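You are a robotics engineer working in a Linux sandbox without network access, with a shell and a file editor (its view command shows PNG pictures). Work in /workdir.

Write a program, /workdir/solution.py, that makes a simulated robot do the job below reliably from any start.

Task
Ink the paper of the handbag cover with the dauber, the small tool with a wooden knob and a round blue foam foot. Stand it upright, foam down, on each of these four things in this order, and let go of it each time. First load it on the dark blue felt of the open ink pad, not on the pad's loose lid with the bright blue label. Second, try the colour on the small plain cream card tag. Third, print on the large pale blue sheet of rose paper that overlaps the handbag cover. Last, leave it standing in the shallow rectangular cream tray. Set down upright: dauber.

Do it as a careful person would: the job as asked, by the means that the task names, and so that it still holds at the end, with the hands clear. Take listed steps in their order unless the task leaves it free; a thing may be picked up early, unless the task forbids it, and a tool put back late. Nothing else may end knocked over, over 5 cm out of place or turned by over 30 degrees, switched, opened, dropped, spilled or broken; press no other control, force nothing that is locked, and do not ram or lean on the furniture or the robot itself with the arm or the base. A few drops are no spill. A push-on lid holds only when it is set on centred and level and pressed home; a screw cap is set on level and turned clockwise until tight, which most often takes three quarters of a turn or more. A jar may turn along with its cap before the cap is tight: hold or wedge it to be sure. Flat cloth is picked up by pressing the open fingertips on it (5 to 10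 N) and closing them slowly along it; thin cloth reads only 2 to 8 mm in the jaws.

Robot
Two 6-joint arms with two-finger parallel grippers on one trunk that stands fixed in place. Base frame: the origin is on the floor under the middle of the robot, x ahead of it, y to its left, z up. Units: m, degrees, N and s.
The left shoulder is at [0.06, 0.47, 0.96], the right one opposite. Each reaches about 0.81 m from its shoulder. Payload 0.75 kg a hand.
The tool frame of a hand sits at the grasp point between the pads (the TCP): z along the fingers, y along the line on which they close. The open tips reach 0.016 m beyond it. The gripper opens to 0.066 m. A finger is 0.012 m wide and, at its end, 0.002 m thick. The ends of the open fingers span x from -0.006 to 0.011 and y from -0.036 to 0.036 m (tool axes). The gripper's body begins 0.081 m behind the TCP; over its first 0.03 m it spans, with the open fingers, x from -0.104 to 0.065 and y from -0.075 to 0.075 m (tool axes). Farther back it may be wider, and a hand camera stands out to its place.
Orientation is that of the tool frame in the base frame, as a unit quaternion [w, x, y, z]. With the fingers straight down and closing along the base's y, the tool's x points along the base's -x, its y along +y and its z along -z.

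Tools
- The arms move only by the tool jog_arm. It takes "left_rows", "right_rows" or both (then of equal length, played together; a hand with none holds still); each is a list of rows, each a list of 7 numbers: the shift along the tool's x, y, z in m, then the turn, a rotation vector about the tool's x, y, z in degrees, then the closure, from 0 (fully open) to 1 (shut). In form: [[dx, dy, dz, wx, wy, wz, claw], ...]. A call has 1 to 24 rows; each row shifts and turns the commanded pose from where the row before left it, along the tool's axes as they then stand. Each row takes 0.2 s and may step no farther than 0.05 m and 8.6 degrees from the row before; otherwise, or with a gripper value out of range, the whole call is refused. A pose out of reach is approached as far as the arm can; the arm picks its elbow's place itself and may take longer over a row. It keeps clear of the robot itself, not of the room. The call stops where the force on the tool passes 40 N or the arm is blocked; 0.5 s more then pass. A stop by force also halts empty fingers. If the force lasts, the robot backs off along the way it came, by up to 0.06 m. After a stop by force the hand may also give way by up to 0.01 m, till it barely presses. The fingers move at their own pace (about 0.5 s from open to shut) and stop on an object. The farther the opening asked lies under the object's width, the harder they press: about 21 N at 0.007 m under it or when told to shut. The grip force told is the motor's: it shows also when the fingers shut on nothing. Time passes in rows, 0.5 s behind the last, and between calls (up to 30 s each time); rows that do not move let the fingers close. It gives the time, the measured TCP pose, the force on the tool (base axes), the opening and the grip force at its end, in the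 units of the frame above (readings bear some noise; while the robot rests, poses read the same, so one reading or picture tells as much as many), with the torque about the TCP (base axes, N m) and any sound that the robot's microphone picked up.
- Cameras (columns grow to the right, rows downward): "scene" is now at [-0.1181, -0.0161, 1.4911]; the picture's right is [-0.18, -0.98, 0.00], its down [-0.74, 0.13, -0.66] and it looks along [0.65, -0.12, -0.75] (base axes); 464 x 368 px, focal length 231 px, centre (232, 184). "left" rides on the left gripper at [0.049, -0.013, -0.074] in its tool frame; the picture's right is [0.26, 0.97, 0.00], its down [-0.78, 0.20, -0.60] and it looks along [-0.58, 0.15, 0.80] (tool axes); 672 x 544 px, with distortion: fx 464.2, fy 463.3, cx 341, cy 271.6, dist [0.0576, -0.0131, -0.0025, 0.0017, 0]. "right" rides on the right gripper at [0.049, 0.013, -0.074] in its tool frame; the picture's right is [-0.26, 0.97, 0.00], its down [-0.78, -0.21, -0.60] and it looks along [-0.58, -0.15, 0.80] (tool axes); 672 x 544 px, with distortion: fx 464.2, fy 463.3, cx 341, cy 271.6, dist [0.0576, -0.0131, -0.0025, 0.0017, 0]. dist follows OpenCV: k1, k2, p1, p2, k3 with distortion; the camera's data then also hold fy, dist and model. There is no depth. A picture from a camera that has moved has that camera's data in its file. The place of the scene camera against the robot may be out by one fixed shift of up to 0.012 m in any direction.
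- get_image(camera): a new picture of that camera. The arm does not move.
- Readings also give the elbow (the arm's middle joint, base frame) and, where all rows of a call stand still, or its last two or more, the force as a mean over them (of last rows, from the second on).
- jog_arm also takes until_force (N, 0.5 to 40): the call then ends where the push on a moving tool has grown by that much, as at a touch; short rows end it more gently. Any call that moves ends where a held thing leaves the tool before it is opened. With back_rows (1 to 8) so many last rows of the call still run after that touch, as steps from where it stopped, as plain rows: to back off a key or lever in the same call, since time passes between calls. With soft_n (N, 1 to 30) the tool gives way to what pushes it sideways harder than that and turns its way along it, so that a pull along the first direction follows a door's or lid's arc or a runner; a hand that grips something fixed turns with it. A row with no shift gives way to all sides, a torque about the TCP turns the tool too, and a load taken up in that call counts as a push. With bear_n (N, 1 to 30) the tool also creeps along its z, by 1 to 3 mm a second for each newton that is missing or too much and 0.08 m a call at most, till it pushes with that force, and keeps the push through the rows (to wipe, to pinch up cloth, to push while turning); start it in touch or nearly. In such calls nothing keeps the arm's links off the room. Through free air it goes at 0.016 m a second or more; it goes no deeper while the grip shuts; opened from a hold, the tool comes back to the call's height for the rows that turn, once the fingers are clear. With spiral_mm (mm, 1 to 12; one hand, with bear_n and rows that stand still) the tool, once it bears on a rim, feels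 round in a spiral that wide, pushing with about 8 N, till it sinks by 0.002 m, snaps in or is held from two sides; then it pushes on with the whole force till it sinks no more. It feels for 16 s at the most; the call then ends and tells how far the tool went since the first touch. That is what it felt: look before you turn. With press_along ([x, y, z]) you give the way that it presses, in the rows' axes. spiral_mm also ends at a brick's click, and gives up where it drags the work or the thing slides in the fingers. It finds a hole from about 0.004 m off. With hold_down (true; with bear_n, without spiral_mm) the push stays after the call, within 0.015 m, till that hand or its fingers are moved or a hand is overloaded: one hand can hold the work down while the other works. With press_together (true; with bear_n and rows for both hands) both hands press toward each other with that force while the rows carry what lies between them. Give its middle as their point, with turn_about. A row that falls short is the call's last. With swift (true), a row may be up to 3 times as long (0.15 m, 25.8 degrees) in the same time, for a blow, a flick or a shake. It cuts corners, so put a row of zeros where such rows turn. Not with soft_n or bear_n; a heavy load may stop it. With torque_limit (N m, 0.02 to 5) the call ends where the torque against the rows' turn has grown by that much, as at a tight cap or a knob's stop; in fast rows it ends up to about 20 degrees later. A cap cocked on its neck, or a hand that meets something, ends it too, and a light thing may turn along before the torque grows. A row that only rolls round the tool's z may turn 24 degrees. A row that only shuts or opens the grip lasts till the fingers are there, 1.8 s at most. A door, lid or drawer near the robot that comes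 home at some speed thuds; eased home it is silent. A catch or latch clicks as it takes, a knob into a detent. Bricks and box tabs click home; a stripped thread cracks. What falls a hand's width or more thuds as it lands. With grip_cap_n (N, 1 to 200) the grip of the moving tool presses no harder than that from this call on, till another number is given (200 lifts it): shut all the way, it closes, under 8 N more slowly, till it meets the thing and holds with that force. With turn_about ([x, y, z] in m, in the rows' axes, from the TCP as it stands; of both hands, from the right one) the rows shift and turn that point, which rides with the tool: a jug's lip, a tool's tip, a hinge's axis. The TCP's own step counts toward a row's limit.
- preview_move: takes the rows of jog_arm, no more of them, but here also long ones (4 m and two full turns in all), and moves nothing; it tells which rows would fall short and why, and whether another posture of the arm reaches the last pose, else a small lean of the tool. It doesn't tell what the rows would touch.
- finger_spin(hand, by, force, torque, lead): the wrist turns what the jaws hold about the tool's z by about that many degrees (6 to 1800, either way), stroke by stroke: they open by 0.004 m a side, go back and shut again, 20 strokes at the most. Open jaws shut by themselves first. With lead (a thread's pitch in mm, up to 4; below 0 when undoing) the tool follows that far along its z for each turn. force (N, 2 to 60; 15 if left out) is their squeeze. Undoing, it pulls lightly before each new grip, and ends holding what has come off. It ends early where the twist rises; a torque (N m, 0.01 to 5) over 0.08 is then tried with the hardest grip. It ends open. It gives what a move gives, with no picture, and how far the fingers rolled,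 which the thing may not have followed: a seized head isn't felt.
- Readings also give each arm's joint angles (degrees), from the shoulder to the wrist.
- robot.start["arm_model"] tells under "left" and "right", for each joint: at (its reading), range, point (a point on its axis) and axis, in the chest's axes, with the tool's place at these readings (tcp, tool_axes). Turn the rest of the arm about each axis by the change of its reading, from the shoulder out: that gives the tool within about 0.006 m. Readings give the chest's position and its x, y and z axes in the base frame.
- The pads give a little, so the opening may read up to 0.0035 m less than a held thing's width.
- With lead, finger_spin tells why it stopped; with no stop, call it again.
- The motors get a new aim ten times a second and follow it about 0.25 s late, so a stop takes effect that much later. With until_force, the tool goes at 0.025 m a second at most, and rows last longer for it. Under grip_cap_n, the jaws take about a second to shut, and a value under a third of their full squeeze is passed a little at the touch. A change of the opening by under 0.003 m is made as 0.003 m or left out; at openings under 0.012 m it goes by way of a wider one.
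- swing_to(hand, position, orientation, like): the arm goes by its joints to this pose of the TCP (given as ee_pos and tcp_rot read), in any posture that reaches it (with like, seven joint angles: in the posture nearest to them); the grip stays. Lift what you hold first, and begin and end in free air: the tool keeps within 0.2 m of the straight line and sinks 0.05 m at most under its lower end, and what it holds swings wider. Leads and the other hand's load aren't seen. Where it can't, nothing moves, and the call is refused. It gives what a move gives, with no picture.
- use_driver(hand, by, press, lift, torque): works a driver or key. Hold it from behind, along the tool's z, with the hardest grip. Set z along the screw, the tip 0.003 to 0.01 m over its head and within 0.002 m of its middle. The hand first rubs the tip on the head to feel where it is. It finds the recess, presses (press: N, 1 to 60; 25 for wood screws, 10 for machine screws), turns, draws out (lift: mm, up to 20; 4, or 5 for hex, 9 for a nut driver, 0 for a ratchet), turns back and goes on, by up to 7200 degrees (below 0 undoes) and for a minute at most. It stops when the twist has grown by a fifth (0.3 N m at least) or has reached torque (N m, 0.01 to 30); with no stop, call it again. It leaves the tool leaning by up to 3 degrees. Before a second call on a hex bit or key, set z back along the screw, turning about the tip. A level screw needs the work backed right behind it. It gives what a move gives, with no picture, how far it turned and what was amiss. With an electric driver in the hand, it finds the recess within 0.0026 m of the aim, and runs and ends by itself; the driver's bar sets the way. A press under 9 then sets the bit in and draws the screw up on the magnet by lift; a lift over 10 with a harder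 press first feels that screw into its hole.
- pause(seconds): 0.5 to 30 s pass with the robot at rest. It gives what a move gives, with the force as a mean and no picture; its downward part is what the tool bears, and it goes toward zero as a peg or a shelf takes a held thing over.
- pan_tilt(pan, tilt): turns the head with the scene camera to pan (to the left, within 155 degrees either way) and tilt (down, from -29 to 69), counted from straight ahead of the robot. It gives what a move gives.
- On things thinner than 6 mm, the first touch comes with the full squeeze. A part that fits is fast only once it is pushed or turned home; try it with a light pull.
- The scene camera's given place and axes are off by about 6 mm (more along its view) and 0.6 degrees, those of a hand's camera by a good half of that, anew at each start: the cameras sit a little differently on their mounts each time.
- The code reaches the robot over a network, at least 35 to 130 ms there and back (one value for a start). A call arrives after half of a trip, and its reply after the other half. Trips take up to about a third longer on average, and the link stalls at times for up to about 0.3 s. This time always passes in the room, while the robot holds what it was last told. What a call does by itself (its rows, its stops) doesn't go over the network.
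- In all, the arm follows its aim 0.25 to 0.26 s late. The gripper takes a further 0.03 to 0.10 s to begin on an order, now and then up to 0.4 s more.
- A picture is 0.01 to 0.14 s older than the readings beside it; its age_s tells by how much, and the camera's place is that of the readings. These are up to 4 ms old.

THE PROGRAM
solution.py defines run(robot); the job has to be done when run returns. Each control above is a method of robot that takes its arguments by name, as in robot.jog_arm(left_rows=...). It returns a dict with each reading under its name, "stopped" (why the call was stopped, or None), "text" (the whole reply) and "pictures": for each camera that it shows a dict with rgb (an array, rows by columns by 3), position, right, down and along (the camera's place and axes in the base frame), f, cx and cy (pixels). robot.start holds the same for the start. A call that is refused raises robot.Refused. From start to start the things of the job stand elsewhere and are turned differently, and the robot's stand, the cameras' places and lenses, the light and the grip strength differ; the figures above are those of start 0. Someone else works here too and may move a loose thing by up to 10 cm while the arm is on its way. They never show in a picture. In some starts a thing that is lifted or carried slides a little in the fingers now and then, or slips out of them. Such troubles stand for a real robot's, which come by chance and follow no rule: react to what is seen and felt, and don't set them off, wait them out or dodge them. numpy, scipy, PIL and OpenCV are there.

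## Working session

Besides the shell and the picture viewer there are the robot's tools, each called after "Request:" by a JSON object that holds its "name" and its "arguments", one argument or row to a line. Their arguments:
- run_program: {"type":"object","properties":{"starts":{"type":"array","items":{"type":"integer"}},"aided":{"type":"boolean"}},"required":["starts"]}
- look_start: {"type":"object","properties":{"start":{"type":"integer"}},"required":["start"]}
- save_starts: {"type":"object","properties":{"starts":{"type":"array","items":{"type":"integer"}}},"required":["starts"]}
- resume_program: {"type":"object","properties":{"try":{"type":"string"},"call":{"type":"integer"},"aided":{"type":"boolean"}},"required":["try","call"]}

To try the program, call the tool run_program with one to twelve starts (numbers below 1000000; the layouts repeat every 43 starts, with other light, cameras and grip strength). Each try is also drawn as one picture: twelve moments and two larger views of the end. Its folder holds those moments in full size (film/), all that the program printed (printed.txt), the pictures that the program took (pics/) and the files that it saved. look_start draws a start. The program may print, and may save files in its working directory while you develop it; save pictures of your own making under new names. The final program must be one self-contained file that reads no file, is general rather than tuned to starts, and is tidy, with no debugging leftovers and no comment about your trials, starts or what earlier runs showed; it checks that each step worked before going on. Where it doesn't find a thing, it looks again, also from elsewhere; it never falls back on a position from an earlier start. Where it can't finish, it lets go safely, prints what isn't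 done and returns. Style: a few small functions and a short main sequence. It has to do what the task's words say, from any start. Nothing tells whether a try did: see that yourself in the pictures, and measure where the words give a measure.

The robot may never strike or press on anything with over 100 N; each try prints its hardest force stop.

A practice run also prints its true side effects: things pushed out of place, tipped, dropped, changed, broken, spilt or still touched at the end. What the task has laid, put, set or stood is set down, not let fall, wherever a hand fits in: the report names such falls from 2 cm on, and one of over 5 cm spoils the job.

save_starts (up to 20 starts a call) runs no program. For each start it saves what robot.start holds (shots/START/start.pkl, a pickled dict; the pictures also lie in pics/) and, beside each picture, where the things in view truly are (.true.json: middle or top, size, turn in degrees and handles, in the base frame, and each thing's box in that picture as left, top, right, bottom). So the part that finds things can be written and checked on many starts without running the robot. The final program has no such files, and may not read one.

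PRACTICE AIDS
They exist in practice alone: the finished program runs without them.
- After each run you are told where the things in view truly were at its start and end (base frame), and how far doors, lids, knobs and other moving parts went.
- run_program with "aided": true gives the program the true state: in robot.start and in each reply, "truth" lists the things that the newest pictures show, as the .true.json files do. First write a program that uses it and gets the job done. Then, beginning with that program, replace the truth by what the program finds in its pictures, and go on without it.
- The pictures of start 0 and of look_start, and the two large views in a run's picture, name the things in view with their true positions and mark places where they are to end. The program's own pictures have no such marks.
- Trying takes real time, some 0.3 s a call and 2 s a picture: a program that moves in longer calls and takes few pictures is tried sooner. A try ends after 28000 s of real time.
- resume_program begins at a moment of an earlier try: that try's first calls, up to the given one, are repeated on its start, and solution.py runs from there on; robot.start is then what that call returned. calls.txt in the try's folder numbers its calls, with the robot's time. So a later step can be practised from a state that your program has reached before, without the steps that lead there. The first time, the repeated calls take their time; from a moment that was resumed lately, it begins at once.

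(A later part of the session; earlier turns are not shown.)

```bash
cd /workdir; sed -n 330,760p core.py
```

```text
                here = turn(spin * k / count) @ facing
                rows.append([*(shift @ here / count), *np.degrees(spin @ here / count), self.closure])
            self.aim = pos, axes
        for start in range(0, len(rows), 24):
            reply = self.robot.jog_arm(**{self.name + "_rows": rows[start:start + 24]})
            self.read(reply)
            if reply["stopped"]:
                self.aim = self.pos, self.axes
                raise Trouble(reply["stopped"])
        if self.closure == 1 and not self.holding():
            raise Trouble("the dauber is not in the fingers")

    def move(self, pos, axes=None, speed=0.12):
        """Go along a straight line, leading each joint by the lag that it has shown in that direction."""
        axes = self.axes if axes is None else axes
        shift, spin = pos - self.pos, turn_between(self.axes, axes)
        count = int(max(np.linalg.norm(shift) / (0.2 * speed), np.linalg.norm(spin) / 0.1)) + 1
        joints = self.inverse(self.pos, self.axes, self.joints)
        aimed = self.inverse(*self.aim, joints)
        lag = np.zeros(7) if aimed is None else joints - aimed
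        aims, run = [], np.zeros(7)
        for k in range(1, count + 1):
            ahead = self.inverse(self.pos + shift * k / count, turn(spin * k / count) @ self.axes, joints)
            if ahead is None:
                raise Trouble("a place is out of reach")
            step = ahead - joints
            run = np.where(run * step > 0, run + step, step)
            lag = np.where(np.abs(run) > 0.1, np.where(run > 0, *self.lag), lag)
            aims.append(self.forward(ahead - lag)[:2])
            joints = ahead
        self.play(aims)
        seen = np.clip(self.joints - (joints - lag), -4, 4) * [1, 1, 0, 1, 0, 0, 0]
        self.lag[0] = np.where(run > 0.3, seen, self.lag[0])
        self.lag[1] = np.where(run < -0.3, seen, self.lag[1])

    def settle(self, pos, axes=None, speed=0.06, tolerance=0.003):
        """Move, and make up for what the joints fall short."""
        for _ in range(3):
            self.move(pos, axes, speed)
            if np.linalg.norm(self.pos - pos) < tolerance:
                break

    def rise(self, height):
        """Go up to a height; a stretched arm draws in as it goes."""
        climb, stretched = height - self.pos[2], self.joints[3] < 60
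        if climb > 0.04:
            self.move(self.pos + climb * (UP - 0.3 * stretched * level(self.pos - self.shoulder)))

    def travel(self, pos, axes):
        """Go to a pose over the top of the things on the table; a large turn of the wrist goes by the joints."""
        joints = first([self.posture(pos, axes)], "a place is out of reach")
        if np.abs(joints - self.joints).max() > 90:
            self.rise(0.97)
            self.swing(at_height(pos, 0.96), axes)
        elif apart(self.pos, pos) > 0.08:
            self.rise(0.92)
            if pos[2] < 0.92:
                self.move(at_height(pos, 0.92), axes, 0.2)
        self.move(pos, axes, 0.2 if pos[2] > 0.92 else 0.12)

    def park(self):
        if np.linalg.norm(self.pos - self.home) > 0.05:
            self.travel(self.home, self.facing(self.home, LEANS[0]))

    def grip(self, width):
        self.closure = float(np.clip(1 - width / 0.066, 0, 1))
        self.play([self.aim] * 3)

    def wake(self):
        """Turn the camera to the top, out of the scene camera's way, and feel the joints' lag both ways."""
        axes = self.facing(self.home, LEANS[0])
        quaternion = np.roll(Rotation.from_matrix(axes).as_quat(), 1)
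        self.read(self.robot.swing_to(hand=self.name, position=list(self.home), orientation=list(quaternion),
                                      like=list(self.posture(self.home, axes))))
        self.aim = self.home, axes
        self.move(self.home + [0.08, 0.1 * self.side, -0.05])
        self.move(self.home)

    def lower_to_touch(self, expected):
        """Step down until the surface holds the hand back and bears on it, near the expected height."""
        self.move(self.pos - 0.01 * UP, speed=0.03)
        free, slack = self.force[2], self.pos[2] - self.aim[0][2]
        while self.aim[0][2] + slack > expected - 0.035:
            self.play([(self.aim[0] - 0.003 * UP, self.aim[1])] * 2)
            if self.force[2] > free + 5 and self.pos[2] - self.aim[0][2] > slack + 0.003:
                return
        raise Trouble("no surface was felt")


# ---------------------------------------------------------------- the job

class Job:
    def __init__(self, robot):
        self.robot = robot
        self.arms = [Arm(robot, "left"), Arm(robot, "right")]
        self.arm, self.lean = self.arms[0], LEANS[0]
        self.spots, self.dauber = {}, None
        self.sole = self.taken_from = self.last_seen = None
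        self.table_edge = np.inf

    def use(self, arm, lean=LEANS[0]):
        if arm is not self.arm:
            self.arm.park()
        self.arm, self.lean = arm, lean

    def scene(self):
        return View(self.robot.get_image(camera="scene")["pictures"]["scene"])

    def look(self):
        """A hand picture; it may show too little of the table to tell its near edge, so that is remembered."""
        view = View(self.robot.get_image(camera=self.arm.name)["pictures"][self.arm.name], self.arm)
        view.table_edge = self.table_edge = min(self.table_edge, view.table_edge)
        return view

    def views(self, places):
        """Hand pictures of places, from above."""
        for place in places:
            arm = min(self.arms, key=lambda arm: apart(arm.shoulder, place))
            axes = arm.facing(place, LEANS[0])
            for back in (0.04, 0.1):
                pos = at_height(place, 0.96) - back * level(axes[:, 2])
                if pos[0] > 0.2 and arm.posture(pos, axes) is not None:
                    self.use(arm)
                    arm.grip(0.066)
                    arm.travel(pos, axes)
                    yield self.look(), place
                    break

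    def locate(self, name):
        """Find the things with the scene camera; search for this one with the hand cameras if need be."""
        self.arm.park()
        view = self.scene()
        spots = {each: find_spot(view, each, at_height(MIDDLE, TABLE + kind.floor), 0.46, 0.62) for each, kind in KINDS.items()}
        self.spots.update({each: spot for each, spot in spots.items() if spot})
        if name not in self.spots:
            floor = TABLE + KINDS[name].floor
            spots = (find_spot(view, name, at_height(place, floor), 0.2, 0.62) for view, place in self.views(SWEEP))
            self.spots[name] = first(spots, f"the {name} was not found")

    def dauber_places(self):
        if self.last_seen is not None:
            yield self.last_seen
        self.arm.park()
        view = self.scene()
        for lying, height in POSES:
            yield from (fit.knob for _, fit in dauber_fits(view, at_height(MIDDLE, height), 0.46, lying)[:3])
        yield from SWEEP

    def locate_dauber(self):
        fits = (find_dauber(view, at_height(place, height), 0.2, lying)
                for view, place in self.views(self.dauber_places()) for lying, height in POSES)
        self.dauber = first(fits, "the dauber was not found")

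    def plan(self, place):
        """Choose a hand and its lean; tells whether it reaches the place, or only the table's middle."""
        for goal in (place, MIDDLE):
            for lean in LEANS:
                for arm in sorted(self.arms, key=lambda arm: apart(arm.shoulder, goal) + apart(arm.pos, self.dauber.knob) / 2):
                    if arm.reaches(self.dauber.knob, lean) and arm.reaches(goal, lean):
                        self.use(arm, lean)
                        return goal is place
        raise Trouble("the dauber is out of reach")

    def pick(self, facing):
        """Close in on the knob, looking again at each stop, then grip and lift."""
        arm, lying = self.arm, lies(self.dauber)
        arm.grip(0.05)
        for rise in (0.06, 0):
            for _ in range(3):
                last, axes = self.dauber, facing(self.dauber)
                toward_foot = 0.02 * lying * (level(axes[:, 2]) - last.axis)
                arm.travel(last.knob - 0.045 * axes[:, 2] + toward_foot + rise * UP, axes)
                self.dauber = first([find_dauber(self.look(), last.knob, 0.15, lying)], "the dauber is not where it was")
                if apart(self.dauber.knob, last.knob) < 0.012 + rise / 4:
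                    break
        axes = facing(self.dauber)
        if lying:
            arm.grip(0.04)
            arm.settle(at_height(self.dauber.knob, TABLE + 0.05) - 0.005 * level(axes[:, 2]), axes)
            arm.lower_to_touch(TABLE + 0.017)
            self.dauber = self.dauber._replace(knob=at_height(self.dauber.knob, arm.pos[2] - 0.004))
            arm.settle(arm.pos + 0.003 * UP, axes, tolerance=0.002)
        else:
            arm.settle(self.dauber.knob, axes)
        self.sole = (self.dauber.knob - arm.pos) @ arm.axes * [1, 0, 1] - KNOB * self.dauber.axis @ arm.axes
        self.taken_from = arm.pos, axes
        arm.grip(0)
        if arm.width > 0.0255:
            arm.grip(0.05)
            raise Trouble("there is more than the knob in the fingers")
        arm.settle(at_height(arm.pos, CARRY), axes, tolerance=0.006)

    def carry(self, name):
        """Bring the dauber up to a thing until the hand camera shows it just ahead."""
        arm, shortfalls = self.arm, [0.05, 0.12, -0.02]
        for _ in range(6):
            last = self.spots[name]
            axes = arm.facing(last.pos, self.lean)
            pos = at_height(last.pos, CARRY) - shortfalls[0] * level(axes[:, 2])
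            arm.move(np.maximum(pos, [0.23, -1, 0]), axes)
            view = self.look()
            spot = (find_spot(view, name, last.pos, 0.14, 0.28, last.angle if name == "paper" else None)
                    or find_spot(view, name, last.pos, 0.03, 0.15, last.angle))
            if spot and apart(spot.pos, last.pos) < 0.045 and shortfalls[0] == 0.05:
                return spot
            if spot:
                self.spots[name], shortfalls = spot, [0.05, 0.12, -0.02]
            else:
                shortfalls = np.roll(shortfalls, -1)
        raise Trouble(f"the {name} is not where it was")

    def line_up(self, name, spot):
        """Centre the foam just over a thing, by what shows of it round the fingers."""
        axes = self.arm.facing(spot.pos, self.lean)
        for height in (CARRY, spot.pos[2] + KNOB + 0.025):
            self.arm.settle(at_height(spot.pos - axes @ self.sole, height), axes, tolerance=0.005)
            spot = first([find_spot(self.look(), name, spot.pos, 0.015, -0.03, spot.angle)], f"the {name} has moved")
        return spot.pos - axes @ self.sole, axes

    def set_down(self, stand, axes):
        """Lower the hand toward a pose until the dauber bears, let go and draw back."""
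        arm = self.arm
        if apart(arm.pos, stand) > 0.025:
            arm.move(at_height(arm.pos, CARRY))
            arm.move(at_height(stand, CARRY), axes)
        arm.settle(stand + 0.025 * UP, axes, tolerance=0.0025)
        arm.lower_to_touch(stand[2])
        self.dauber = Dauber(arm.pos, UP)
        arm.grip(0.05)
        arm.move(arm.pos - 0.045 * axes[:, 2] + 0.06 * UP, axes, 0.08)

    def stands_on(self, name):
        view = self.look()
        self.dauber = first([find_dauber(view, self.dauber.knob, 0.04)], "the dauber does not stand")
        sole = self.dauber.knob - KNOB * self.dauber.axis
        view.hide(rings(self.dauber))
        spot = first([find_spot(view, name, sole, 0.05, 0.35)], f"the {name} is not under the dauber")
        self.spots[name] = spot._replace(pos=at_height(spot.pos, TABLE + KINDS[name].floor))
        return beyond(sole - spot.pos, KINDS[name], spot.angle) < -0.014 and apart(sole, spot.pos) < 0.03

    def pick_up_fallen(self):
        """Take a lying dauber to bare table: upright if the fingers can point to its foot, else turned for the next try."""
        self.arm.park()
        room = find_room(self.scene())
        grasps = ((arm, offset) for offset in (0, 180, 20, -20, 160, -160, 35, -35, 145, -145) for arm in self.arms
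                  if arm.reaches_low(self.dauber.knob, along(self.dauber, offset)))
        arm, offset = first(grasps, "the fallen dauber is out of reach")
        self.use(arm)
        self.pick(lambda dauber: along(dauber, offset))
        axes = arm.facing(room, 30) if offset else arm.facing(room, 62) @ turn(np.pi * UP)
        arm.travel(at_height(room, CARRY), axes)
        self.set_down(room + 0.02 * UP if offset else room - axes @ self.sole, axes)
        self.dauber, self.last_seen = None, room

    def try_step(self, name):
        """Move the dauber once; tells whether it now stands on the thing."""
        if name not in self.spots:
            self.locate(name)
        if self.dauber is None:
            self.locate_dauber()
        if lies(self.dauber):
            self.pick_up_fallen()
            return False
        direct = self.plan(self.spots[name].pos)
        self.pick(lambda dauber: self.arm.facing(dauber.knob, self.lean))
        if not direct:
            room = find_room(self.scene())
            axes = self.arm.facing(room, self.lean)
            self.set_down(room - axes @ self.sole, axes)
            return False
        self.set_down(*self.line_up(name, self.carry(name)))
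        return self.stands_on(name)

    def recover(self):
        """Put a held dauber back, let go, rise, and forget where things were."""
        arm = self.arm
        with suppress(Trouble, self.robot.Refused):
            if arm.holding():
                self.set_down(*self.taken_from)
        self.spots, self.dauber, self.last_seen = {}, None, arm.pos
        with suppress(Trouble, self.robot.Refused):
            arm.grip(0.05)
            arm.rise(0.92)

    def stand_on(self, name):
        """Keep at one step until it is done, or has gone wrong four times running."""
        setbacks = 0
        for _ in range(12):
            try:
                if self.try_step(name):
                    return True
                setbacks = 0
            except (Trouble, self.robot.Refused) as trouble:
                print(f"On the way to the {name}: {trouble}")
                self.recover()
                setbacks += 1
            if setbacks == 4:
                break
        return False


def run(robot):
    job, todo = Job(robot), list(KINDS)
    for arm in job.arms:
        with suppress(Trouble, robot.Refused):
            arm.wake()
    while todo and job.stand_on(todo[0]):
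        todo.pop(0)
    with suppress(Trouble, robot.Refused):
        job.arm.park()
    print(f"Not done: standing the dauber on the {', '.join(todo)}" if todo else "Done")
```

```bash
cd /workdir; cp core.py solution.py; python -m pyflakes solution.py 2>&1 | head; python -c "import solution; print('ok')"; awk 'length>130' solution.py | wc -l; ls runs | tail -20
```

```text
python3.13: No module named pyflakes
ok
0
014_start58
014_start59
015_start55
015_start60
015_start61
015_start62
015_start63
015_start64
016_start55
016_start61
016_start65
016_start66
016_start67
016_start68
017_start44
017_start46
017_start48
017_start69
017_start70
017_start71
```

Request:
{"name": "run_program", "arguments": {
  "starts": [30,31,32,33,34,35,36,37,38,39],
  "aided": false
}}

```text
start 30: the program ran to its end; ended at 180 s after 152 calls; force stops 0; side effects: none; picture: runs/018_start30/film.png
truly, at the start (base frame, m): ink dauber middle [0.674, -0.256, 0.783], turned -48.0 degrees; ink pad middle [0.318, -0.014, 0.756], turned -129.0 degrees; card tag middle [0.311, 0.125, 0.75], turned 178.0 degrees; rose paper middle [0.618, 0.147, 0.751], its own corners [[0.502, 0.203, 0.75], [0.527, 0.057, 0.75], [0.734, 0.092, 0.75], [0.709, 0.238, 0.751]], 100% lying open; scrap tray top [0.381, -0.288, 0.753], turned -160.0 degrees; card tag middle [0.56, -0.65, 0.75], turned -81.0 degrees
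truly, at the end (base frame, m): ink dauber middle [0.38, -0.286, 0.787], turned 35.0 degrees; ink pad middle [0.318, -0.014, 0.756], turned -129.0 degrees; card tag middle [0.312, 0.124, 0.75], turned 178.0 degrees; rose paper middle [0.622, 0.149, 0.751], its own corners [[0.505, 0.203, 0.75], [0.532, 0.057, 0.75], [0.738, 0.095, 0.75], [0.712, 0.241, 0.751]], 100% lying open; scrap tray top [0.381, -0.288, 0.753], turned -160.0 degrees; card tag middle [0.565, -0.485, 0.75], turned -84.0 degrees; scrap tray middle [0.381, -0.288, 0.762], turned -72.0 degrees; card tag middle [0.56, -0.65, 0.75], turned -81.0 degrees; eraser middle [0.595, -0.405, 0.756], turned -20.0 degrees; bare handbag cover middle [0.58, 0.676, 0.75], turned -92.0 degrees; bone folder middle [0.535, -0.284, 0.753], turned -76.0 degrees; bare handbag cover spine middle [0.582, 0.74, 0.75], turned to 0.0 degrees (shut 90.0, open 0.0); emery board middle [0.675, 0.456, 0.751], turned -89.0 degrees; rubber stamp middle [0.64, -0.325, 0.763], turned -78.0 degrees; green card leaf middle [0.71, -0.522, 0.764], turned to 158.0 degrees (shut 180.0, open 0.0); handbag cover back panel middle [0.619, 0.297, 0.757], turned to -7.9 degrees (shut 90.0, open 0.0)
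truly, parts that move: handbag cover top strip turns from 90 (shut) to 0 (open) degrees: 97.9 at the start, 97.9 to 97.9 on the way, 97.9 at the end; bare handbag cover spine turns from 90 (shut) to 0 (open) degrees: 0 at the start, 0 to 0 on the way, 0 at the end; handbag cover flap turns from 90 (shut) to 0 (open) degrees: 90.3 at the start, 90.3 to 90.3 on the way, 90.3 at the end; handbag cover back panel turns from 90 (shut) to 0 (open) degrees: -7.8 at the start, -7.9 to -7.8 on the way, -7.9 at the end; bare handbag cover back panel turns from 90 (shut) to 0 (open) degrees: 0 at the start, 0 to 0 on the way, 0 at the end; handbag cover spine turns from 90 (shut) to 0 (open) degrees: -0.4 at the start, -0.4 to -0.3 on the way, -0.3 at the end; green card leaf turns from 180 (shut) to 0 (open) degrees: 158 at the start, 158 to 158 on the way, 158 at the end; brayer roller turns from 0 (shut) to 360 (open) degrees: 0 at the start, 0 to 0 on the way, 0 at the end
Done

start 31: the program ran to its end; ended at 180 s after 155 calls; force stops 0; side effects: none; picture: runs/018_start31/film.png
truly, at the start (base frame, m): ink dauber middle [0.614, -0.258, 0.783], turned 124.0 degrees; ink pad middle [0.451, -0.122, 0.756], turned -151.0 degrees; card tag middle [0.318, 0.002, 0.75], turned -108.0 degrees; rose paper middle [0.618, 0.097, 0.751], its own corners [[0.502, 0.153, 0.75], [0.527, 0.007, 0.75], [0.734, 0.042, 0.75], [0.709, 0.188, 0.751]], 100% lying open; scrap tray top [0.285, -0.358, 0.753], turned 77.0 degrees; scrap tray middle [0.285, -0.358, 0.762], turned 165.0 degrees; bone folder middle [0.535, -0.334, 0.753], turned -76.0 degrees; handbag cover middle [0.641, 0.125, 0.75], turned -80.0 degrees; brayer middle [0.597, -0.14, 0.753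], turned -78.0 degrees; handbag cover spine middle [0.63, 0.188, 0.751], turned to -0.4 degrees (shut 90.0, open 0.0); handbag cover back panel middle [0.619, 0.247, 0.757], turned to -7.8 degrees (shut 90.0, open 0.0); brayer roller middle [0.647, -0.129, 0.761], turned to 0.0 degrees (shut 0.0, open 360.0)
truly, at the end (base frame, m): ink dauber middle [0.272, -0.35, 0.787], turned -147.0 degrees; ink pad middle [0.451, -0.122, 0.756], turned -151.0 degrees; card tag middle [0.318, 0.002, 0.75], turned -108.0 degrees; rose paper middle [0.618, 0.097, 0.751], its own corners [[0.502, 0.152, 0.75], [0.527, 0.007, 0.75], [0.734, 0.042, 0.75], [0.709, 0.188, 0.751]], 100% lying open; scrap tray top [0.285, -0.358, 0.753], turned 77.0 degrees; scrap tray middle [0.285, -0.358, 0.762], turned 165.0 degrees; card tag middle [0.565, -0.535, 0.75], turned -84.0 degrees; eraser middle [0.595, -0.455, 0.756], turned -20.0 degrees; bare handbag cover middle [0.58, 0.626, 0.75], turned -92.0 degrees; bone folder middle [0.535, -0.334, 0.753], turned -76.0 degrees; card tag middle [0.56, -0.7, 0.75], turned -81.0 degrees; bare handbag cover spine middle [0.582, 0.69, 0.75], turned to 0.0 degrees (shut 90.0, open 0.0); rubber stamp middle [0.64, -0.375, 0.763], turned -78.0 degrees; bare handbag cover back panel middle [0.584, 0.75, 0.75], turned to 0.0 degrees (shut 90.0, open 0.0); green card leaf middle [0.71, -0.572, 0.764], turned to 158.0 degrees (shut 180.0, open 0.0); rubber stamp middle [0.705, -0.395, 0.763], turned -98.0 degrees
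truly, parts that move: handbag cover spine turns from 90 (shut) to 0 (open) degrees: -0.4 at the start, -0.4 to -0.4 on the way, -0.4 at the end; handbag cover back panel turns from 90 (shut) to 0 (open) degrees: -7.8 at the start, -7.8 to -7.8 on the way, -7.8 at the end; brayer roller turns from 0 (shut) to 360 (open) degrees: 0 at the start, 0 to 0 on the way, 0 at the end; green card leaf turns from 180 (shut) to 0 (open) degrees: 158 at the start, 158 to 158 on the way, 158 at the end; bare handbag cover spine turns from 90 (shut) to 0 (open) degrees: 0 at the start, 0 to 0 on the way, 0 at the end; bare handbag cover back panel turns from 90 (shut) to 0 (open) degrees: 0 at the start, 0 to 0 on the way, 0 at the end
Done

start 32: the program ran to its end; ended at 175 s after 151 calls; force stops 0; side effects: none; picture: runs/018_start32/film.png
truly, at the start (base frame, m): ink dauber middle [0.613, -0.265, 0.783], turned -170.0 degrees; ink pad middle [0.3, 0.012, 0.756], turned -170.0 degrees; card tag middle [0.34, 0.207, 0.75], turned 103.0 degrees; rose paper middle [0.568, 0.147, 0.751], its own corners [[0.452, 0.203, 0.75], [0.477, 0.057, 0.75], [0.684, 0.092, 0.75], [0.659, 0.238, 0.751]], 100% lying open; scrap tray top [0.273, -0.279, 0.753], turned -160.0 degrees; scrap tray middle [0.273, -0.279, 0.762], turned -72.0 degrees; bone folder middle [0.485, -0.284, 0.753], turned -76.0 degrees; rubber stamp middle [0.59, -0.325, 0.763], turned -78.0 degrees; eraser middle [0.545, -0.405, 0.756], turned -20.0 degrees; brayer middle [0.547, -0.09, 0.753], turned -77.0 degrees; brayer roller middle [0.597, -0.078, 0.761], turned to 0.0 degrees (shut 0.0, open 360.0); card tag middle [0.515, -0.485, 0.75], turned -84.0 degrees; rubber stamp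 middle [0.655, -0.345, 0.763], turned -98.0 degrees; glue jar lid middle [0.66, -0.163, 0.756], turned -90.0 degrees; handbag cover middle [0.591, 0.175, 0.75], turned -80.0 degrees; glue jar middle [0.725, -0.265, 0.787], turned -102.0 degrees
truly, at the end (base frame, m): ink dauber middle [0.275, -0.275, 0.787], turned -66.0 degrees; ink pad middle [0.3, 0.012, 0.756], turned -170.0 degrees; card tag middle [0.34, 0.207, 0.75], turned 103.0 degrees; rose paper middle [0.568, 0.147, 0.751], its own corners [[0.452, 0.202, 0.75], [0.477, 0.056, 0.75], [0.684, 0.092, 0.75], [0.659, 0.238, 0.751]], 100% lying open; scrap tray top [0.273, -0.279, 0.753], turned -160.0 degrees; card tag middle [0.515, -0.485, 0.75], turned -84.0 degrees; card tag middle [0.51, -0.65, 0.75], turned -81.0 degrees; eraser middle [0.545, -0.405, 0.756], turned -20.0 degrees; bare handbag cover middle [0.53, 0.676, 0.75], turned -92.0 degrees; scrap tray middle [0.273, -0.279, 0.762], turned -72.0 degrees; bone folder middle [0.485, -0.284, 0.753], turned -76.0 degrees; bare handbag cover spine middle [0.532, 0.74, 0.75], turned to 0.0 degrees (shut 90.0, open 0.0); emery board middle [0.625, 0.456, 0.751], turned -89.0 degrees; green card leaf middle [0.66, -0.522, 0.764], turned to 158.0 degrees (shut 180.0, open 0.0); rubber stamp middle [0.59, -0.325, 0.763], turned -78.0 degrees; folded card middle [0.66, -0.525, 0.75], turned -87.0 degrees
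truly, parts that move: brayer roller turns from 0 (shut) to 360 (open) degrees: 0 at the start, 0 to 0 on the way, 0 at the end; bare handbag cover spine turns from 90 (shut) to 0 (open) degrees: 0 at the start, 0 to 0 on the way, 0 at the end; handbag cover back panel turns from 90 (shut) to 0 (open) degrees: -7.8 at the start, -7.8 to -7.8 on the way, -7.8 at the end; handbag cover spine turns from 90 (shut) to 0 (open) degrees: -0.4 at the start, -0.4 to -0.4 on the way, -0.4 at the end; green card leaf turns from 180 (shut) to 0 (open) degrees: 158 at the start, 158 to 158 on the way, 158 at the end; bare handbag cover back panel turns from 90 (shut) to 0 (open) degrees: 0 at the start, 0 to 0 on the way, 0 at the end
Done

start 33: the program ran to its end; ended at 177 s after 151 calls; force stops 0; side effects: none; picture: runs/018_start33/film.png
truly, at the start (base frame, m): ink dauber middle [0.565, -0.206, 0.783], turned 31.0 degrees; ink pad middle [0.299, 0.019, 0.756], turned -86.0 degrees; card tag middle [0.346, 0.163, 0.75], turned -135.0 degrees; rose paper middle [0.518, 0.197, 0.751], its own corners [[0.402, 0.253, 0.75], [0.427, 0.107, 0.75], [0.634, 0.142, 0.75], [0.609, 0.288, 0.751]], 100% lying open; scrap tray top [0.292, -0.244, 0.753], turned -104.0 degrees; scrap tray middle [0.292, -0.244, 0.762], turned -16.0 degrees; bone folder middle [0.435, -0.234, 0.753], turned -76.0 degrees; brayer middle [0.497, -0.04, 0.753], turned -78.0 degrees; rubber stamp middle [0.54, -0.275, 0.763], turned -78.0 degrees; brayer roller middle [0.547, -0.029, 0.761], turned to 0.0 degrees (shut 0.0, open 360.0); eraser middle [0.495, -0.355, 0.756], turned -20.0 degrees; glue jar lid middle [0.61, -0.114, 0.756], turned -90.0 degrees; handbag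 cover middle [0.541, 0.225, 0.75], turned -80.0 degrees; rubber stamp middle [0.605, -0.295, 0.763], turned -98.0 degrees; card tag middle [0.465, -0.435, 0.75], turned -84.0 degrees
truly, at the end (base frame, m): ink dauber middle [0.298, -0.246, 0.787], turned 125.0 degrees; ink pad middle [0.299, 0.019, 0.756], turned -86.0 degrees; card tag middle [0.346, 0.163, 0.75], turned -135.0 degrees; rose paper middle [0.518, 0.198, 0.751], its own corners [[0.402, 0.253, 0.75], [0.427, 0.107, 0.75], [0.634, 0.142, 0.75], [0.609, 0.288, 0.751]], 100% lying open; scrap tray top [0.292, -0.244, 0.753], turned -104.0 degrees; card tag middle [0.46, -0.6, 0.75], turned -81.0 degrees; card tag middle [0.465, -0.435, 0.75], turned -84.0 degrees; eraser middle [0.495, -0.355, 0.756], turned -20.0 degrees; emery board middle [0.575, 0.506, 0.751], turned -89.0 degrees; handbag cover back panel middle [0.519, 0.347, 0.757], turned to -7.8 degrees (shut 90.0, open 0.0); green card leaf middle [0.61, -0.472, 0.764], turned to 158.0 degrees (shut 180.0, open 0.0); bare handbag cover middle [0.48, 0.726, 0.75], turned -92.0 degrees; folded card middle [0.61, -0.475, 0.75], turned -87.0 degrees; yellow card leaf middle [0.615, -0.597, 0.764], turned to 158.0 degrees (shut 180.0, open 0.0); folded card middle [0.615, -0.6, 0.75], turned -95.0 degrees; scrap tray middle [0.292, -0.244, 0.762], turned -16.0 degrees
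truly, parts that move: brayer roller turns from 0 (shut) to 360 (open) degrees: 0 at the start, 0 to 0 on the way, 0 at the end; handbag cover back panel turns from 90 (shut) to 0 (open) degrees: -7.8 at the start, -7.8 to -7.8 on the way, -7.8 at the end; handbag cover spine turns from 90 (shut) to 0 (open) degrees: -0.4 at the start, -0.4 to -0.4 on the way, -0.4 at the end; green card leaf turns from 180 (shut) to 0 (open) degrees: 158 at the start, 158 to 158 on the way, 158 at the end; yellow card leaf turns from 180 (shut) to 0 (open) degrees: 158 at the start, 158 to 158 on the way, 158 at the end
Done

start 34: the program ran to its end; ended at 199 s after 163 calls; force stops 0; side effects: none; picture: runs/018_start34/film.png
truly, at the start (base frame, m): ink dauber middle [0.675, -0.189, 0.783], turned 21.0 degrees; ink pad middle [0.362, 0.01, 0.756], turned -126.0 degrees; card tag middle [0.446, 0.198, 0.75], turned -101.0 degrees; rose paper middle [0.618, 0.197, 0.751], its own corners [[0.502, 0.253, 0.75], [0.527, 0.107, 0.75], [0.734, 0.142, 0.75], [0.709, 0.288, 0.751]], 100% lying open; scrap tray top [0.412, -0.26, 0.753], turned 85.0 degrees; handbag cover middle [0.641, 0.225, 0.75], turned -80.0 degrees; brayer middle [0.597, -0.04, 0.753], turned -78.0 degrees; handbag cover spine middle [0.63, 0.288, 0.751], turned to -0.4 degrees (shut 90.0, open 0.0); brayer roller middle [0.647, -0.029, 0.761], turned to 0.0 degrees (shut 0.0, open 360.0); handbag cover back panel middle [0.619, 0.347, 0.757], turned to -7.8 degrees (shut 90.0, open 0.0); card tag middle [0.56, -0.6, 0.75], turned -81.0 degrees; pencil middle [0.707, -0.015, 0.754], turned -62.0 degrees; bone folder middle [0.535, -0.234, 0.753], turned -76.0 degrees; scrap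 tray middle [0.412, -0.26, 0.762], turned 173.0 degrees; glue jar lid middle [0.71, -0.114, 0.756], turned -90.0 degrees
truly, at the end (base frame, m): ink dauber middle [0.404, -0.262, 0.787], turned 37.0 degrees; ink pad middle [0.362, 0.01, 0.756], turned -126.0 degrees; card tag middle [0.447, 0.198, 0.75], turned -101.0 degrees; rose paper middle [0.641, 0.214, 0.751], its own corners [[0.523, 0.265, 0.75], [0.553, 0.12, 0.75], [0.759, 0.163, 0.75], [0.729, 0.308, 0.751]], 100% lying open; scrap tray top [0.412, -0.26, 0.753], turned 85.0 degrees; card tag middle [0.56, -0.6, 0.75], turned -81.0 degrees; card tag middle [0.565, -0.435, 0.75], turned -84.0 degrees; scrap tray middle [0.412, -0.26, 0.762], turned 173.0 degrees; eraser middle [0.595, -0.355, 0.756], turned -20.0 degrees; bare handbag cover middle [0.58, 0.726, 0.75], turned -92.0 degrees; handbag cover back panel middle [0.619, 0.347, 0.757], turned to -7.9 degrees (shut 90.0, open 0.0); emery board middle [0.675, 0.506, 0.751], turned -89.0 degrees; bone folder middle [0.535, -0.234, 0.753], turned -76.0 degrees; green card leaf middle [0.71, -0.472, 0.764], turned to 158.0 degrees (shut 180.0, open 0.0); bare handbag cover spine middle [0.582, 0.79, 0.75], turned to 0.0 degrees (shut 90.0, open 0.0); folded card middle [0.71, -0.475, 0.75], turned -87.0 degrees
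truly, parts that move: handbag cover spine turns from 90 (shut) to 0 (open) degrees: -0.4 at the start, -0.4 to -0.3 on the way, -0.3 at the end; brayer roller turns from 0 (shut) to 360 (open) degrees: 0 at the start, 0 to 0 on the way, 0 at the end; handbag cover back panel turns from 90 (shut) to 0 (open) degrees: -7.8 at the start, -7.9 to -7.8 on the way, -7.9 at the end; bare handbag cover spine turns from 90 (shut) to 0 (open) degrees: 0 at the start, 0 to 0 on the way, 0 at the end; green card leaf turns from 180 (shut) to 0 (open) degrees: 158 at the start, 158 to 158 on the way, 158 at the end; yellow card leaf turns from 180 (shut) to 0 (open) degrees: 158 at the start, 158 to 158 on the way, 158 at the end
Done

start 35: the program ran to its end; ended at 183 s after 160 calls; force stops 0; side effects: none; picture: runs/018_start35/film.png
truly, at the start (base frame, m): ink dauber middle [0.618, -0.287, 0.783], turned -118.0 degrees; ink pad middle [0.328, -0.159, 0.756], turned 74.0 degrees; card tag middle [0.373, 0.028, 0.75], turned -93.0 degrees; rose paper middle [0.568, 0.097, 0.751], its own corners [[0.452, 0.153, 0.75], [0.477, 0.007, 0.75], [0.684, 0.042, 0.75], [0.659, 0.188, 0.751]], 100% lying open; scrap tray top [0.327, -0.324, 0.753], turned 135.0 degrees; scrap tray middle [0.327, -0.324, 0.762], turned -137.0 degrees; handbag cover middle [0.591, 0.125, 0.75], turned -80.0 degrees; brayer middle [0.547, -0.14, 0.753], turned -77.0 degrees; handbag cover spine middle [0.58, 0.188, 0.751], turned to -0.4 degrees (shut 90.0, open 0.0); brayer roller middle [0.597, -0.128, 0.761], turned to 0.0 degrees (shut 0.0, open 360.0); bone folder middle [0.485, -0.334, 0.753], turned -76.0 degrees; handbag cover back panel middle [0.569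, 0.247, 0.757], turned to -7.8 degrees (shut 90.0, open 0.0); pencil middle [0.657, -0.114, 0.754], turned -62.0 degrees; rubber stamp middle [0.59, -0.375, 0.763], turned -78.0 degrees; eraser middle [0.545, -0.455, 0.756], turned -20.0 degrees; glue jar lid middle [0.66, -0.213, 0.756], turned -90.0 degrees
truly, at the end (base frame, m): ink dauber middle [0.324, -0.323, 0.787], turned -102.0 degrees; ink pad middle [0.328, -0.159, 0.756], turned 74.0 degrees; card tag middle [0.373, 0.028, 0.75], turned -93.0 degrees; rose paper middle [0.568, 0.097, 0.751], its own corners [[0.452, 0.151, 0.75], [0.478, 0.005, 0.75], [0.685, 0.042, 0.75], [0.659, 0.188, 0.751]], 100% lying open; scrap tray top [0.327, -0.324, 0.753], turned 135.0 degrees; card tag middle [0.515, -0.535, 0.75], turned -84.0 degrees; eraser middle [0.545, -0.455, 0.756], turned -20.0 degrees; scrap tray middle [0.327, -0.324, 0.762], turned -137.0 degrees; bare handbag cover middle [0.53, 0.626, 0.75], turned -92.0 degrees; bone folder middle [0.485, -0.334, 0.753], turned -76.0 degrees; card tag middle [0.51, -0.7, 0.75], turned -81.0 degrees; bare handbag cover spine middle [0.532, 0.69, 0.75], turned to 0.0 degrees (shut 90.0, open 0.0); rubber stamp middle [0.59, -0.375, 0.763], turned -78.0 degrees; bare handbag cover back panel middle [0.534, 0.751, 0.75], turned to 0.0 degrees (shut 90.0, open 0.0); emery board middle [0.625, 0.406, 0.751], turned -89.0 degrees; green card leaf middle [0.66, -0.572, 0.764], turned to 158.0 degrees (shut 180.0, open 0.0)
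truly, parts that move: handbag cover spine turns from 90 (shut) to 0 (open) degrees: -0.4 at the start, -0.4 to -0.4 on the way, -0.4 at the end; brayer roller turns from 0 (shut) to 360 (open) degrees: 0 at the start, 0 to 0 on the way, 0 at the end; handbag cover back panel turns from 90 (shut) to 0 (open) degrees: -7.8 at the start, -7.8 to -7.8 on the way, -7.8 at the end; green card leaf turns from 180 (shut) to 0 (open) degrees: 158 at the start, 158 to 158 on the way, 158 at the end; yellow card leaf turns from 180 (shut) to 0 (open) degrees: 158 at the start, 158 to 158 on the way, 158 at the end; bare handbag cover spine turns from 90 (shut) to 0 (open) degrees: 0 at the start, 0 to 0 on the way, 0 at the end; bare handbag cover back panel turns from 90 (shut) to 0 (open) degrees: 0 at the start, 0 to 0 on the way, 0 at the end
Done

start 36: the program ran to its end; ended at 198 s after 159 calls; force stops 0; side effects: none; picture: runs/018_start36/film.png
truly, at the start (base frame, m): ink dauber middle [0.676, -0.3, 0.783], turned 113.0 degrees; ink pad middle [0.374, -0.079, 0.756], turned 169.0 degrees; card tag middle [0.278, 0.114, 0.75], turned 171.0 degrees; rose paper middle [0.618, 0.097, 0.751], its own corners [[0.502, 0.153, 0.75], [0.527, 0.007, 0.75], [0.734, 0.042, 0.75], [0.709, 0.188, 0.751]], 100% lying open; scrap tray top [0.327, -0.34, 0.753], turned 136.0 degrees; scrap tray middle [0.327, -0.34, 0.762], turned -136.0 degrees; bone folder middle [0.535, -0.334, 0.753], turned -76.0 degrees; rubber stamp middle [0.64, -0.375, 0.763], turned -78.0 degrees; eraser middle [0.595, -0.455, 0.756], turned -20.0 degrees; brayer middle [0.597, -0.14, 0.753], turned -78.0 degrees; handbag cover middle [0.641, 0.125, 0.75], turned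 -80.0 degrees; handbag cover spine middle [0.63, 0.188, 0.751], turned to -0.4 degrees (shut 90.0, open 0.0); card tag middle [0.565, -0.535, 0.75], turned -84.0 degrees; handbag cover back panel middle [0.619, 0.247, 0.757], turned to -7.8 degrees (shut 90.0, open 0.0); brayer roller middle [0.647, -0.129, 0.761], turned to 0.0 degrees (shut 0.0, open 360.0); handbag cover flap middle [0.615, 0.272, 0.75], turned to 90.3 degrees (shut 90.0, open 0.0)
truly, at the end (base frame, m): ink dauber middle [0.326, -0.34, 0.787], turned -161.0 degrees; ink pad middle [0.374, -0.079, 0.756], turned 169.0 degrees; card tag middle [0.277, 0.114, 0.75], turned 172.0 degrees; rose paper middle [0.641, 0.11, 0.751], its own corners [[0.52, 0.154, 0.75], [0.559, 0.011, 0.75], [0.761, 0.066, 0.75], [0.723, 0.209, 0.751]], 100% lying open; scrap tray top [0.327, -0.34, 0.753], turned 136.0 degrees; scrap tray middle [0.327, -0.34, 0.762], turned -136.0 degrees; card tag middle [0.565, -0.535, 0.75], turned -84.0 degrees; eraser middle [0.595, -0.455, 0.756], turned -20.0 degrees; bare handbag cover middle [0.58, 0.626, 0.75], turned -92.0 degrees; bone folder middle [0.535, -0.334, 0.753], turned -76.0 degrees; card tag middle [0.56, -0.7, 0.75], turned -81.0 degrees; bare handbag cover spine middle [0.582, 0.69, 0.75], turned to 0.0 degrees (shut 90.0, open 0.0); rubber stamp middle [0.64, -0.375, 0.763], turned -78.0 degrees; bare handbag cover back panel middle [0.584, 0.75, 0.75], turned to 0.0 degrees (shut 90.0, open 0.0); emery board middle [0.675, 0.406, 0.751], turned -89.0 degrees; green card leaf middle [0.71, -0.572, 0.764], turned to 158.0 degrees (shut 180.0, open 0.0)
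truly, parts that move: handbag cover spine turns from 90 (shut) to 0 (open) degrees: -0.4 at the start, -0.4 to -0.3 on the way, -0.3 at the end; handbag cover back panel turns from 90 (shut) to 0 (open) degrees: -7.8 at the start, -7.8 to -7.8 on the way, -7.8 at the end; brayer roller turns from 0 (shut) to 360 (open) degrees: 0 at the start, 0 to 0 on the way, 0 at the end; handbag cover flap turns from 90 (shut) to 0 (open) degrees: 90.3 at the start, 90.3 to 90.3 on the way, 90.3 at the end; bare handbag cover spine turns from 90 (shut) to 0 (open) degrees: 0 at the start, 0 to 0 on the way, 0 at the end; bare handbag cover back panel turns from 90 (shut) to 0 (open) degrees: 0 at the start, 0 to 0 on the way, 0 at the end; handbag cover top strip turns from 90 (shut) to 0 (open) degrees: 97.9 at the start, 97.9 to 97.9 on the way, 97.9 at the end; green card leaf turns from 180 (shut) to 0 (open) degrees: 158 at the start, 158 to 158 on the way, 158 at the end
Done

start 37: the program ran to its end; ended at 170 s after 148 calls; force stops 0; side effects: none; picture: runs/018_start37/film.png
truly, at the start (base frame, m): ink dauber middle [0.599, -0.313, 0.783], turned -24.0 degrees; ink pad middle [0.389, -0.129, 0.756], turned 60.0 degrees; card tag middle [0.437, 0.131, 0.75], turned -60.0 degrees; rose paper middle [0.618, 0.097, 0.751], its own corners [[0.502, 0.153, 0.75], [0.527, 0.007, 0.75], [0.734, 0.042, 0.75], [0.709, 0.188, 0.751]], 100% lying open; scrap tray top [0.374, -0.353, 0.753], turned 9.0 degrees; card tag middle [0.56, -0.7, 0.75], turned -81.0 degrees
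truly, at the end (base frame, m): ink dauber middle [0.376, -0.353, 0.787], turned 13.0 degrees; ink pad middle [0.389, -0.129, 0.756], turned 60.0 degrees; card tag middle [0.437, 0.131, 0.75], turned -60.0 degrees; rose paper middle [0.617, 0.097, 0.751], its own corners [[0.501, 0.152, 0.75], [0.526, 0.006, 0.75], [0.733, 0.041, 0.75], [0.708, 0.187, 0.751]], 100% lying open; scrap tray top [0.374, -0.353, 0.753], turned 9.0 degrees; scrap tray middle [0.374, -0.353, 0.762], turned 97.0 degrees; card tag middle [0.565, -0.535, 0.75], turned -84.0 degrees; eraser middle [0.595, -0.455, 0.756], turned -20.0 degrees; bare handbag cover middle [0.58, 0.626, 0.75], turned -92.0 degrees; bone folder middle [0.535, -0.334, 0.753], turned -76.0 degrees; card tag middle [0.56, -0.7, 0.75], turned -81.0 degrees; bare handbag cover spine middle [0.582, 0.69, 0.75], turned to 0.0 degrees (shut 90.0, open 0.0); rubber stamp middle [0.64, -0.375, 0.763], turned -78.0 degrees; bare handbag cover back panel middle [0.584, 0.75, 0.75], turned to 0.0 degrees (shut 90.0, open 0.0); emery board middle [0.675, 0.406, 0.751], turned -89.0 degrees; green card leaf middle [0.71, -0.572, 0.764], turned to 158.0 degrees (shut 180.0, open 0.0)
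truly, parts that move: handbag cover top strip turns from 90 (shut) to 0 (open) degrees: 97.9 at the start, 97.9 to 97.9 on the way, 97.9 at the end; handbag cover flap turns from 90 (shut) to 0 (open) degrees: 90.3 at the start, 90.3 to 90.3 on the way, 90.3 at the end; handbag cover back panel turns from 90 (shut) to 0 (open) degrees: -7.8 at the start, -7.8 to -7.8 on the way, -7.8 at the end; handbag cover spine turns from 90 (shut) to 0 (open) degrees: -0.4 at the start, -0.4 to -0.4 on the way, -0.4 at the end; green card leaf turns from 180 (shut) to 0 (open) degrees: 158 at the start, 158 to 158 on the way, 158 at the end; bare handbag cover spine turns from 90 (shut) to 0 (open) degrees: 0 at the start, 0 to 0 on the way, 0 at the end; bare handbag cover back panel turns from 90 (shut) to 0 (open) degrees: 0 at the start, 0 to 0 on the way, 0 at the end; brayer roller turns from 0 (shut) to 360 (open) degrees: 0 at the start, 0 to 0 on the way, 0 at the end
Done

start 38: the program ran to its end; ended at 211 s after 165 calls; force stops 0; side effects: none; picture: runs/018_start38/film.png
truly, at the start (base frame, m): ink dauber middle [0.605, -0.275, 0.783], turned 126.0 degrees; ink pad middle [0.453, -0.14, 0.756], turned 95.0 degrees; card tag middle [0.284, 0.058, 0.75], turned -60.0 degrees; rose paper middle [0.618, 0.097, 0.751], its own corners [[0.502, 0.153, 0.75], [0.527, 0.007, 0.75], [0.734, 0.042, 0.75], [0.709, 0.188, 0.751]], 100% lying open; scrap tray top [0.325, -0.386, 0.753], turned 167.0 degrees; scrap tray middle [0.325, -0.386, 0.762], turned -105.0 degrees; bone folder middle [0.535, -0.334, 0.753], turned -76.0 degrees; eraser middle [0.595, -0.455, 0.756], turned -20.0 degrees; rubber stamp middle [0.64, -0.375, 0.763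], turned -78.0 degrees; handbag cover middle [0.641, 0.125, 0.75], turned -80.0 degrees; card tag middle [0.565, -0.535, 0.75], turned -84.0 degrees; handbag cover spine middle [0.63, 0.188, 0.751], turned to -0.4 degrees (shut 90.0, open 0.0); handbag cover back panel middle [0.619, 0.247, 0.757], turned to -7.8 degrees (shut 90.0, open 0.0); brayer middle [0.597, -0.14, 0.753], turned -77.0 degrees; handbag cover flap middle [0.615, 0.272, 0.75], turned to 90.3 degrees (shut 90.0, open 0.0); rubber stamp middle [0.705, -0.395, 0.763], turned -98.0 degrees
truly, at the end (base frame, m): ink dauber middle [0.324, -0.38, 0.787], turned -160.0 degrees; ink pad middle [0.453, -0.14, 0.756], turned 95.0 degrees; card tag middle [0.284, 0.058, 0.75], turned -60.0 degrees; rose paper middle [0.618, 0.1, 0.751], its own corners [[0.502, 0.155, 0.75], [0.527, 0.009, 0.75], [0.734, 0.044, 0.75], [0.709, 0.19, 0.751]], 100% lying open; scrap tray top [0.325, -0.386, 0.753], turned 167.0 degrees; scrap tray middle [0.325, -0.386, 0.762], turned -105.0 degrees; card tag middle [0.565, -0.535, 0.75], turned -84.0 degrees; bare handbag cover middle [0.58, 0.626, 0.75], turned -92.0 degrees; bone folder middle [0.535, -0.334, 0.753], turned -76.0 degrees; card tag middle [0.56, -0.7, 0.75], turned -81.0 degrees; bare handbag cover spine middle [0.582, 0.69, 0.75], turned to 0.0 degrees (shut 90.0, open 0.0); rubber stamp middle [0.64, -0.375, 0.763], turned -78.0 degrees; bare handbag cover back panel middle [0.584, 0.751, 0.75], turned to 0.0 degrees (shut 90.0, open 0.0); emery board middle [0.675, 0.406, 0.751], turned -89.0 degrees; green card leaf middle [0.71, -0.572, 0.764], turned to 158.0 degrees (shut 180.0, open 0.0); rubber stamp middle [0.705, -0.395, 0.763], turned -98.0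 degrees
truly, parts that move: handbag cover spine turns from 90 (shut) to 0 (open) degrees: -0.4 at the start, -0.4 to -0.3 on the way, -0.3 at the end; handbag cover back panel turns from 90 (shut) to 0 (open) degrees: -7.8 at the start, -7.9 to -7.8 on the way, -7.9 at the end; handbag cover flap turns from 90 (shut) to 0 (open) degrees: 90.3 at the start, 90.3 to 90.3 on the way, 90.3 at the end; bare handbag cover spine turns from 90 (shut) to 0 (open) degrees: 0 at the start, 0 to 0 on the way, 0 at the end; bare handbag cover back panel turns from 90 (shut) to 0 (open) degrees: 0 at the start, 0 to 0 on the way, 0 at the end; handbag cover top strip turns from 90 (shut) to 0 (open) degrees: 97.9 at the start, 97.9 to 97.9 on the way, 97.9 at the end; green card leaf turns from 180 (shut) to 0 (open) degrees: 158 at the start, 158 to 158 on the way, 158 at the end; brayer roller turns from 0 (shut) to 360 (open) degrees: 0 at the start, 0 to 0 on the way, 0 at the end
On the way to the tray: the dauber is not where it was
Done

start 39: the program ran to its end; ended at 196 s after 162 calls; force stops 0; side effects: none; picture: runs/018_start39/film.png
truly, at the start (base frame, m): ink dauber middle [0.564, -0.163, 0.783], turned -10.0 degrees; ink pad middle [0.372, -0.058, 0.756], turned 107.0 degrees; card tag middle [0.261, 0.098, 0.75], turned -52.0 degrees; rose paper middle [0.568, 0.197, 0.751], its own corners [[0.452, 0.253, 0.75], [0.477, 0.107, 0.75], [0.684, 0.142, 0.75], [0.659, 0.288, 0.751]], 100% lying open; scrap tray top [0.389, -0.263, 0.753], turned 7.0 degrees; scrap tray middle [0.389, -0.263, 0.762], turned 95.0 degrees; bone folder middle [0.485, -0.234, 0.753], turned -76.0 degrees; rubber stamp middle [0.59, -0.275,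 0.763], turned -78.0 degrees; brayer middle [0.547, -0.04, 0.753], turned -78.0 degrees; eraser middle [0.545, -0.355, 0.756], turned -20.0 degrees; brayer roller middle [0.597, -0.029, 0.761], turned to 0.0 degrees (shut 0.0, open 360.0); card tag middle [0.515, -0.435, 0.75], turned -84.0 degrees; glue jar lid middle [0.66, -0.114, 0.756], turned -90.0 degrees; rubber stamp middle [0.655, -0.295, 0.763], turned -98.0 degrees; handbag cover middle [0.591, 0.225, 0.75], turned -80.0 degrees; handbag cover spine middle [0.58, 0.288, 0.751], turned to -0.4 degrees (shut 90.0, open 0.0)
truly, at the end (base frame, m): ink dauber middle [0.383, -0.257, 0.787], turned 78.0 degrees; ink pad middle [0.372, -0.058, 0.756], turned 107.0 degrees; card tag middle [0.26, 0.099, 0.75], turned -52.0 degrees; rose paper middle [0.567, 0.197, 0.751], its own corners [[0.451, 0.252, 0.75], [0.476, 0.106, 0.75], [0.683, 0.142, 0.75], [0.658, 0.288, 0.751]], 100% lying open; scrap tray top [0.389, -0.263, 0.753], turned 7.0 degrees; card tag middle [0.51, -0.6, 0.75], turned -81.0 degrees; card tag middle [0.515, -0.435, 0.75], turned -84.0 degrees; eraser middle [0.545, -0.355, 0.756], turned -20.0 degrees; scrap tray middle [0.389, -0.263, 0.762], turned 95.0 degrees; emery board middle [0.625, 0.506, 0.751], turned -89.0 degrees; handbag cover back panel middle [0.569, 0.347, 0.757], turned to -7.8 degrees (shut 90.0, open 0.0); bare handbag cover middle [0.53, 0.726, 0.75], turned -92.0 degrees; green card leaf middle [0.66, -0.472, 0.764], turned to 158.0 degrees (shut 180.0, open 0.0); yellow card leaf middle [0.665, -0.597, 0.764], turned to 158.0 degrees (shut 180.0, open 0.0); bone folder middle [0.485, -0.234, 0.753], turned -76.0 degrees; bare handbag cover spine middle [0.532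, 0.79, 0.75], turned to 0.0 degrees (shut 90.0, open 0.0)
truly, parts that move: brayer roller turns from 0 (shut) to 360 (open) degrees: 0 at the start, 0 to 0 on the way, 0 at the end; handbag cover spine turns from 90 (shut) to 0 (open) degrees: -0.4 at the start, -0.4 to -0.4 on the way, -0.4 at the end; handbag cover back panel turns from 90 (shut) to 0 (open) degrees: -7.8 at the start, -7.8 to -7.8 on the way, -7.8 at the end; green card leaf turns from 180 (shut) to 0 (open) degrees: 158 at the start, 158 to 158 on the way, 158 at the end; yellow card leaf turns from 180 (shut) to 0 (open) degrees: 158 at the start, 158 to 158 on the way, 158 at the end; bare handbag cover spine turns from 90 (shut) to 0 (open) degrees: 0 at the start, 0 to 0 on the way, 0 at the end
On the way to the tray: the dauber is not where it was
Done
```

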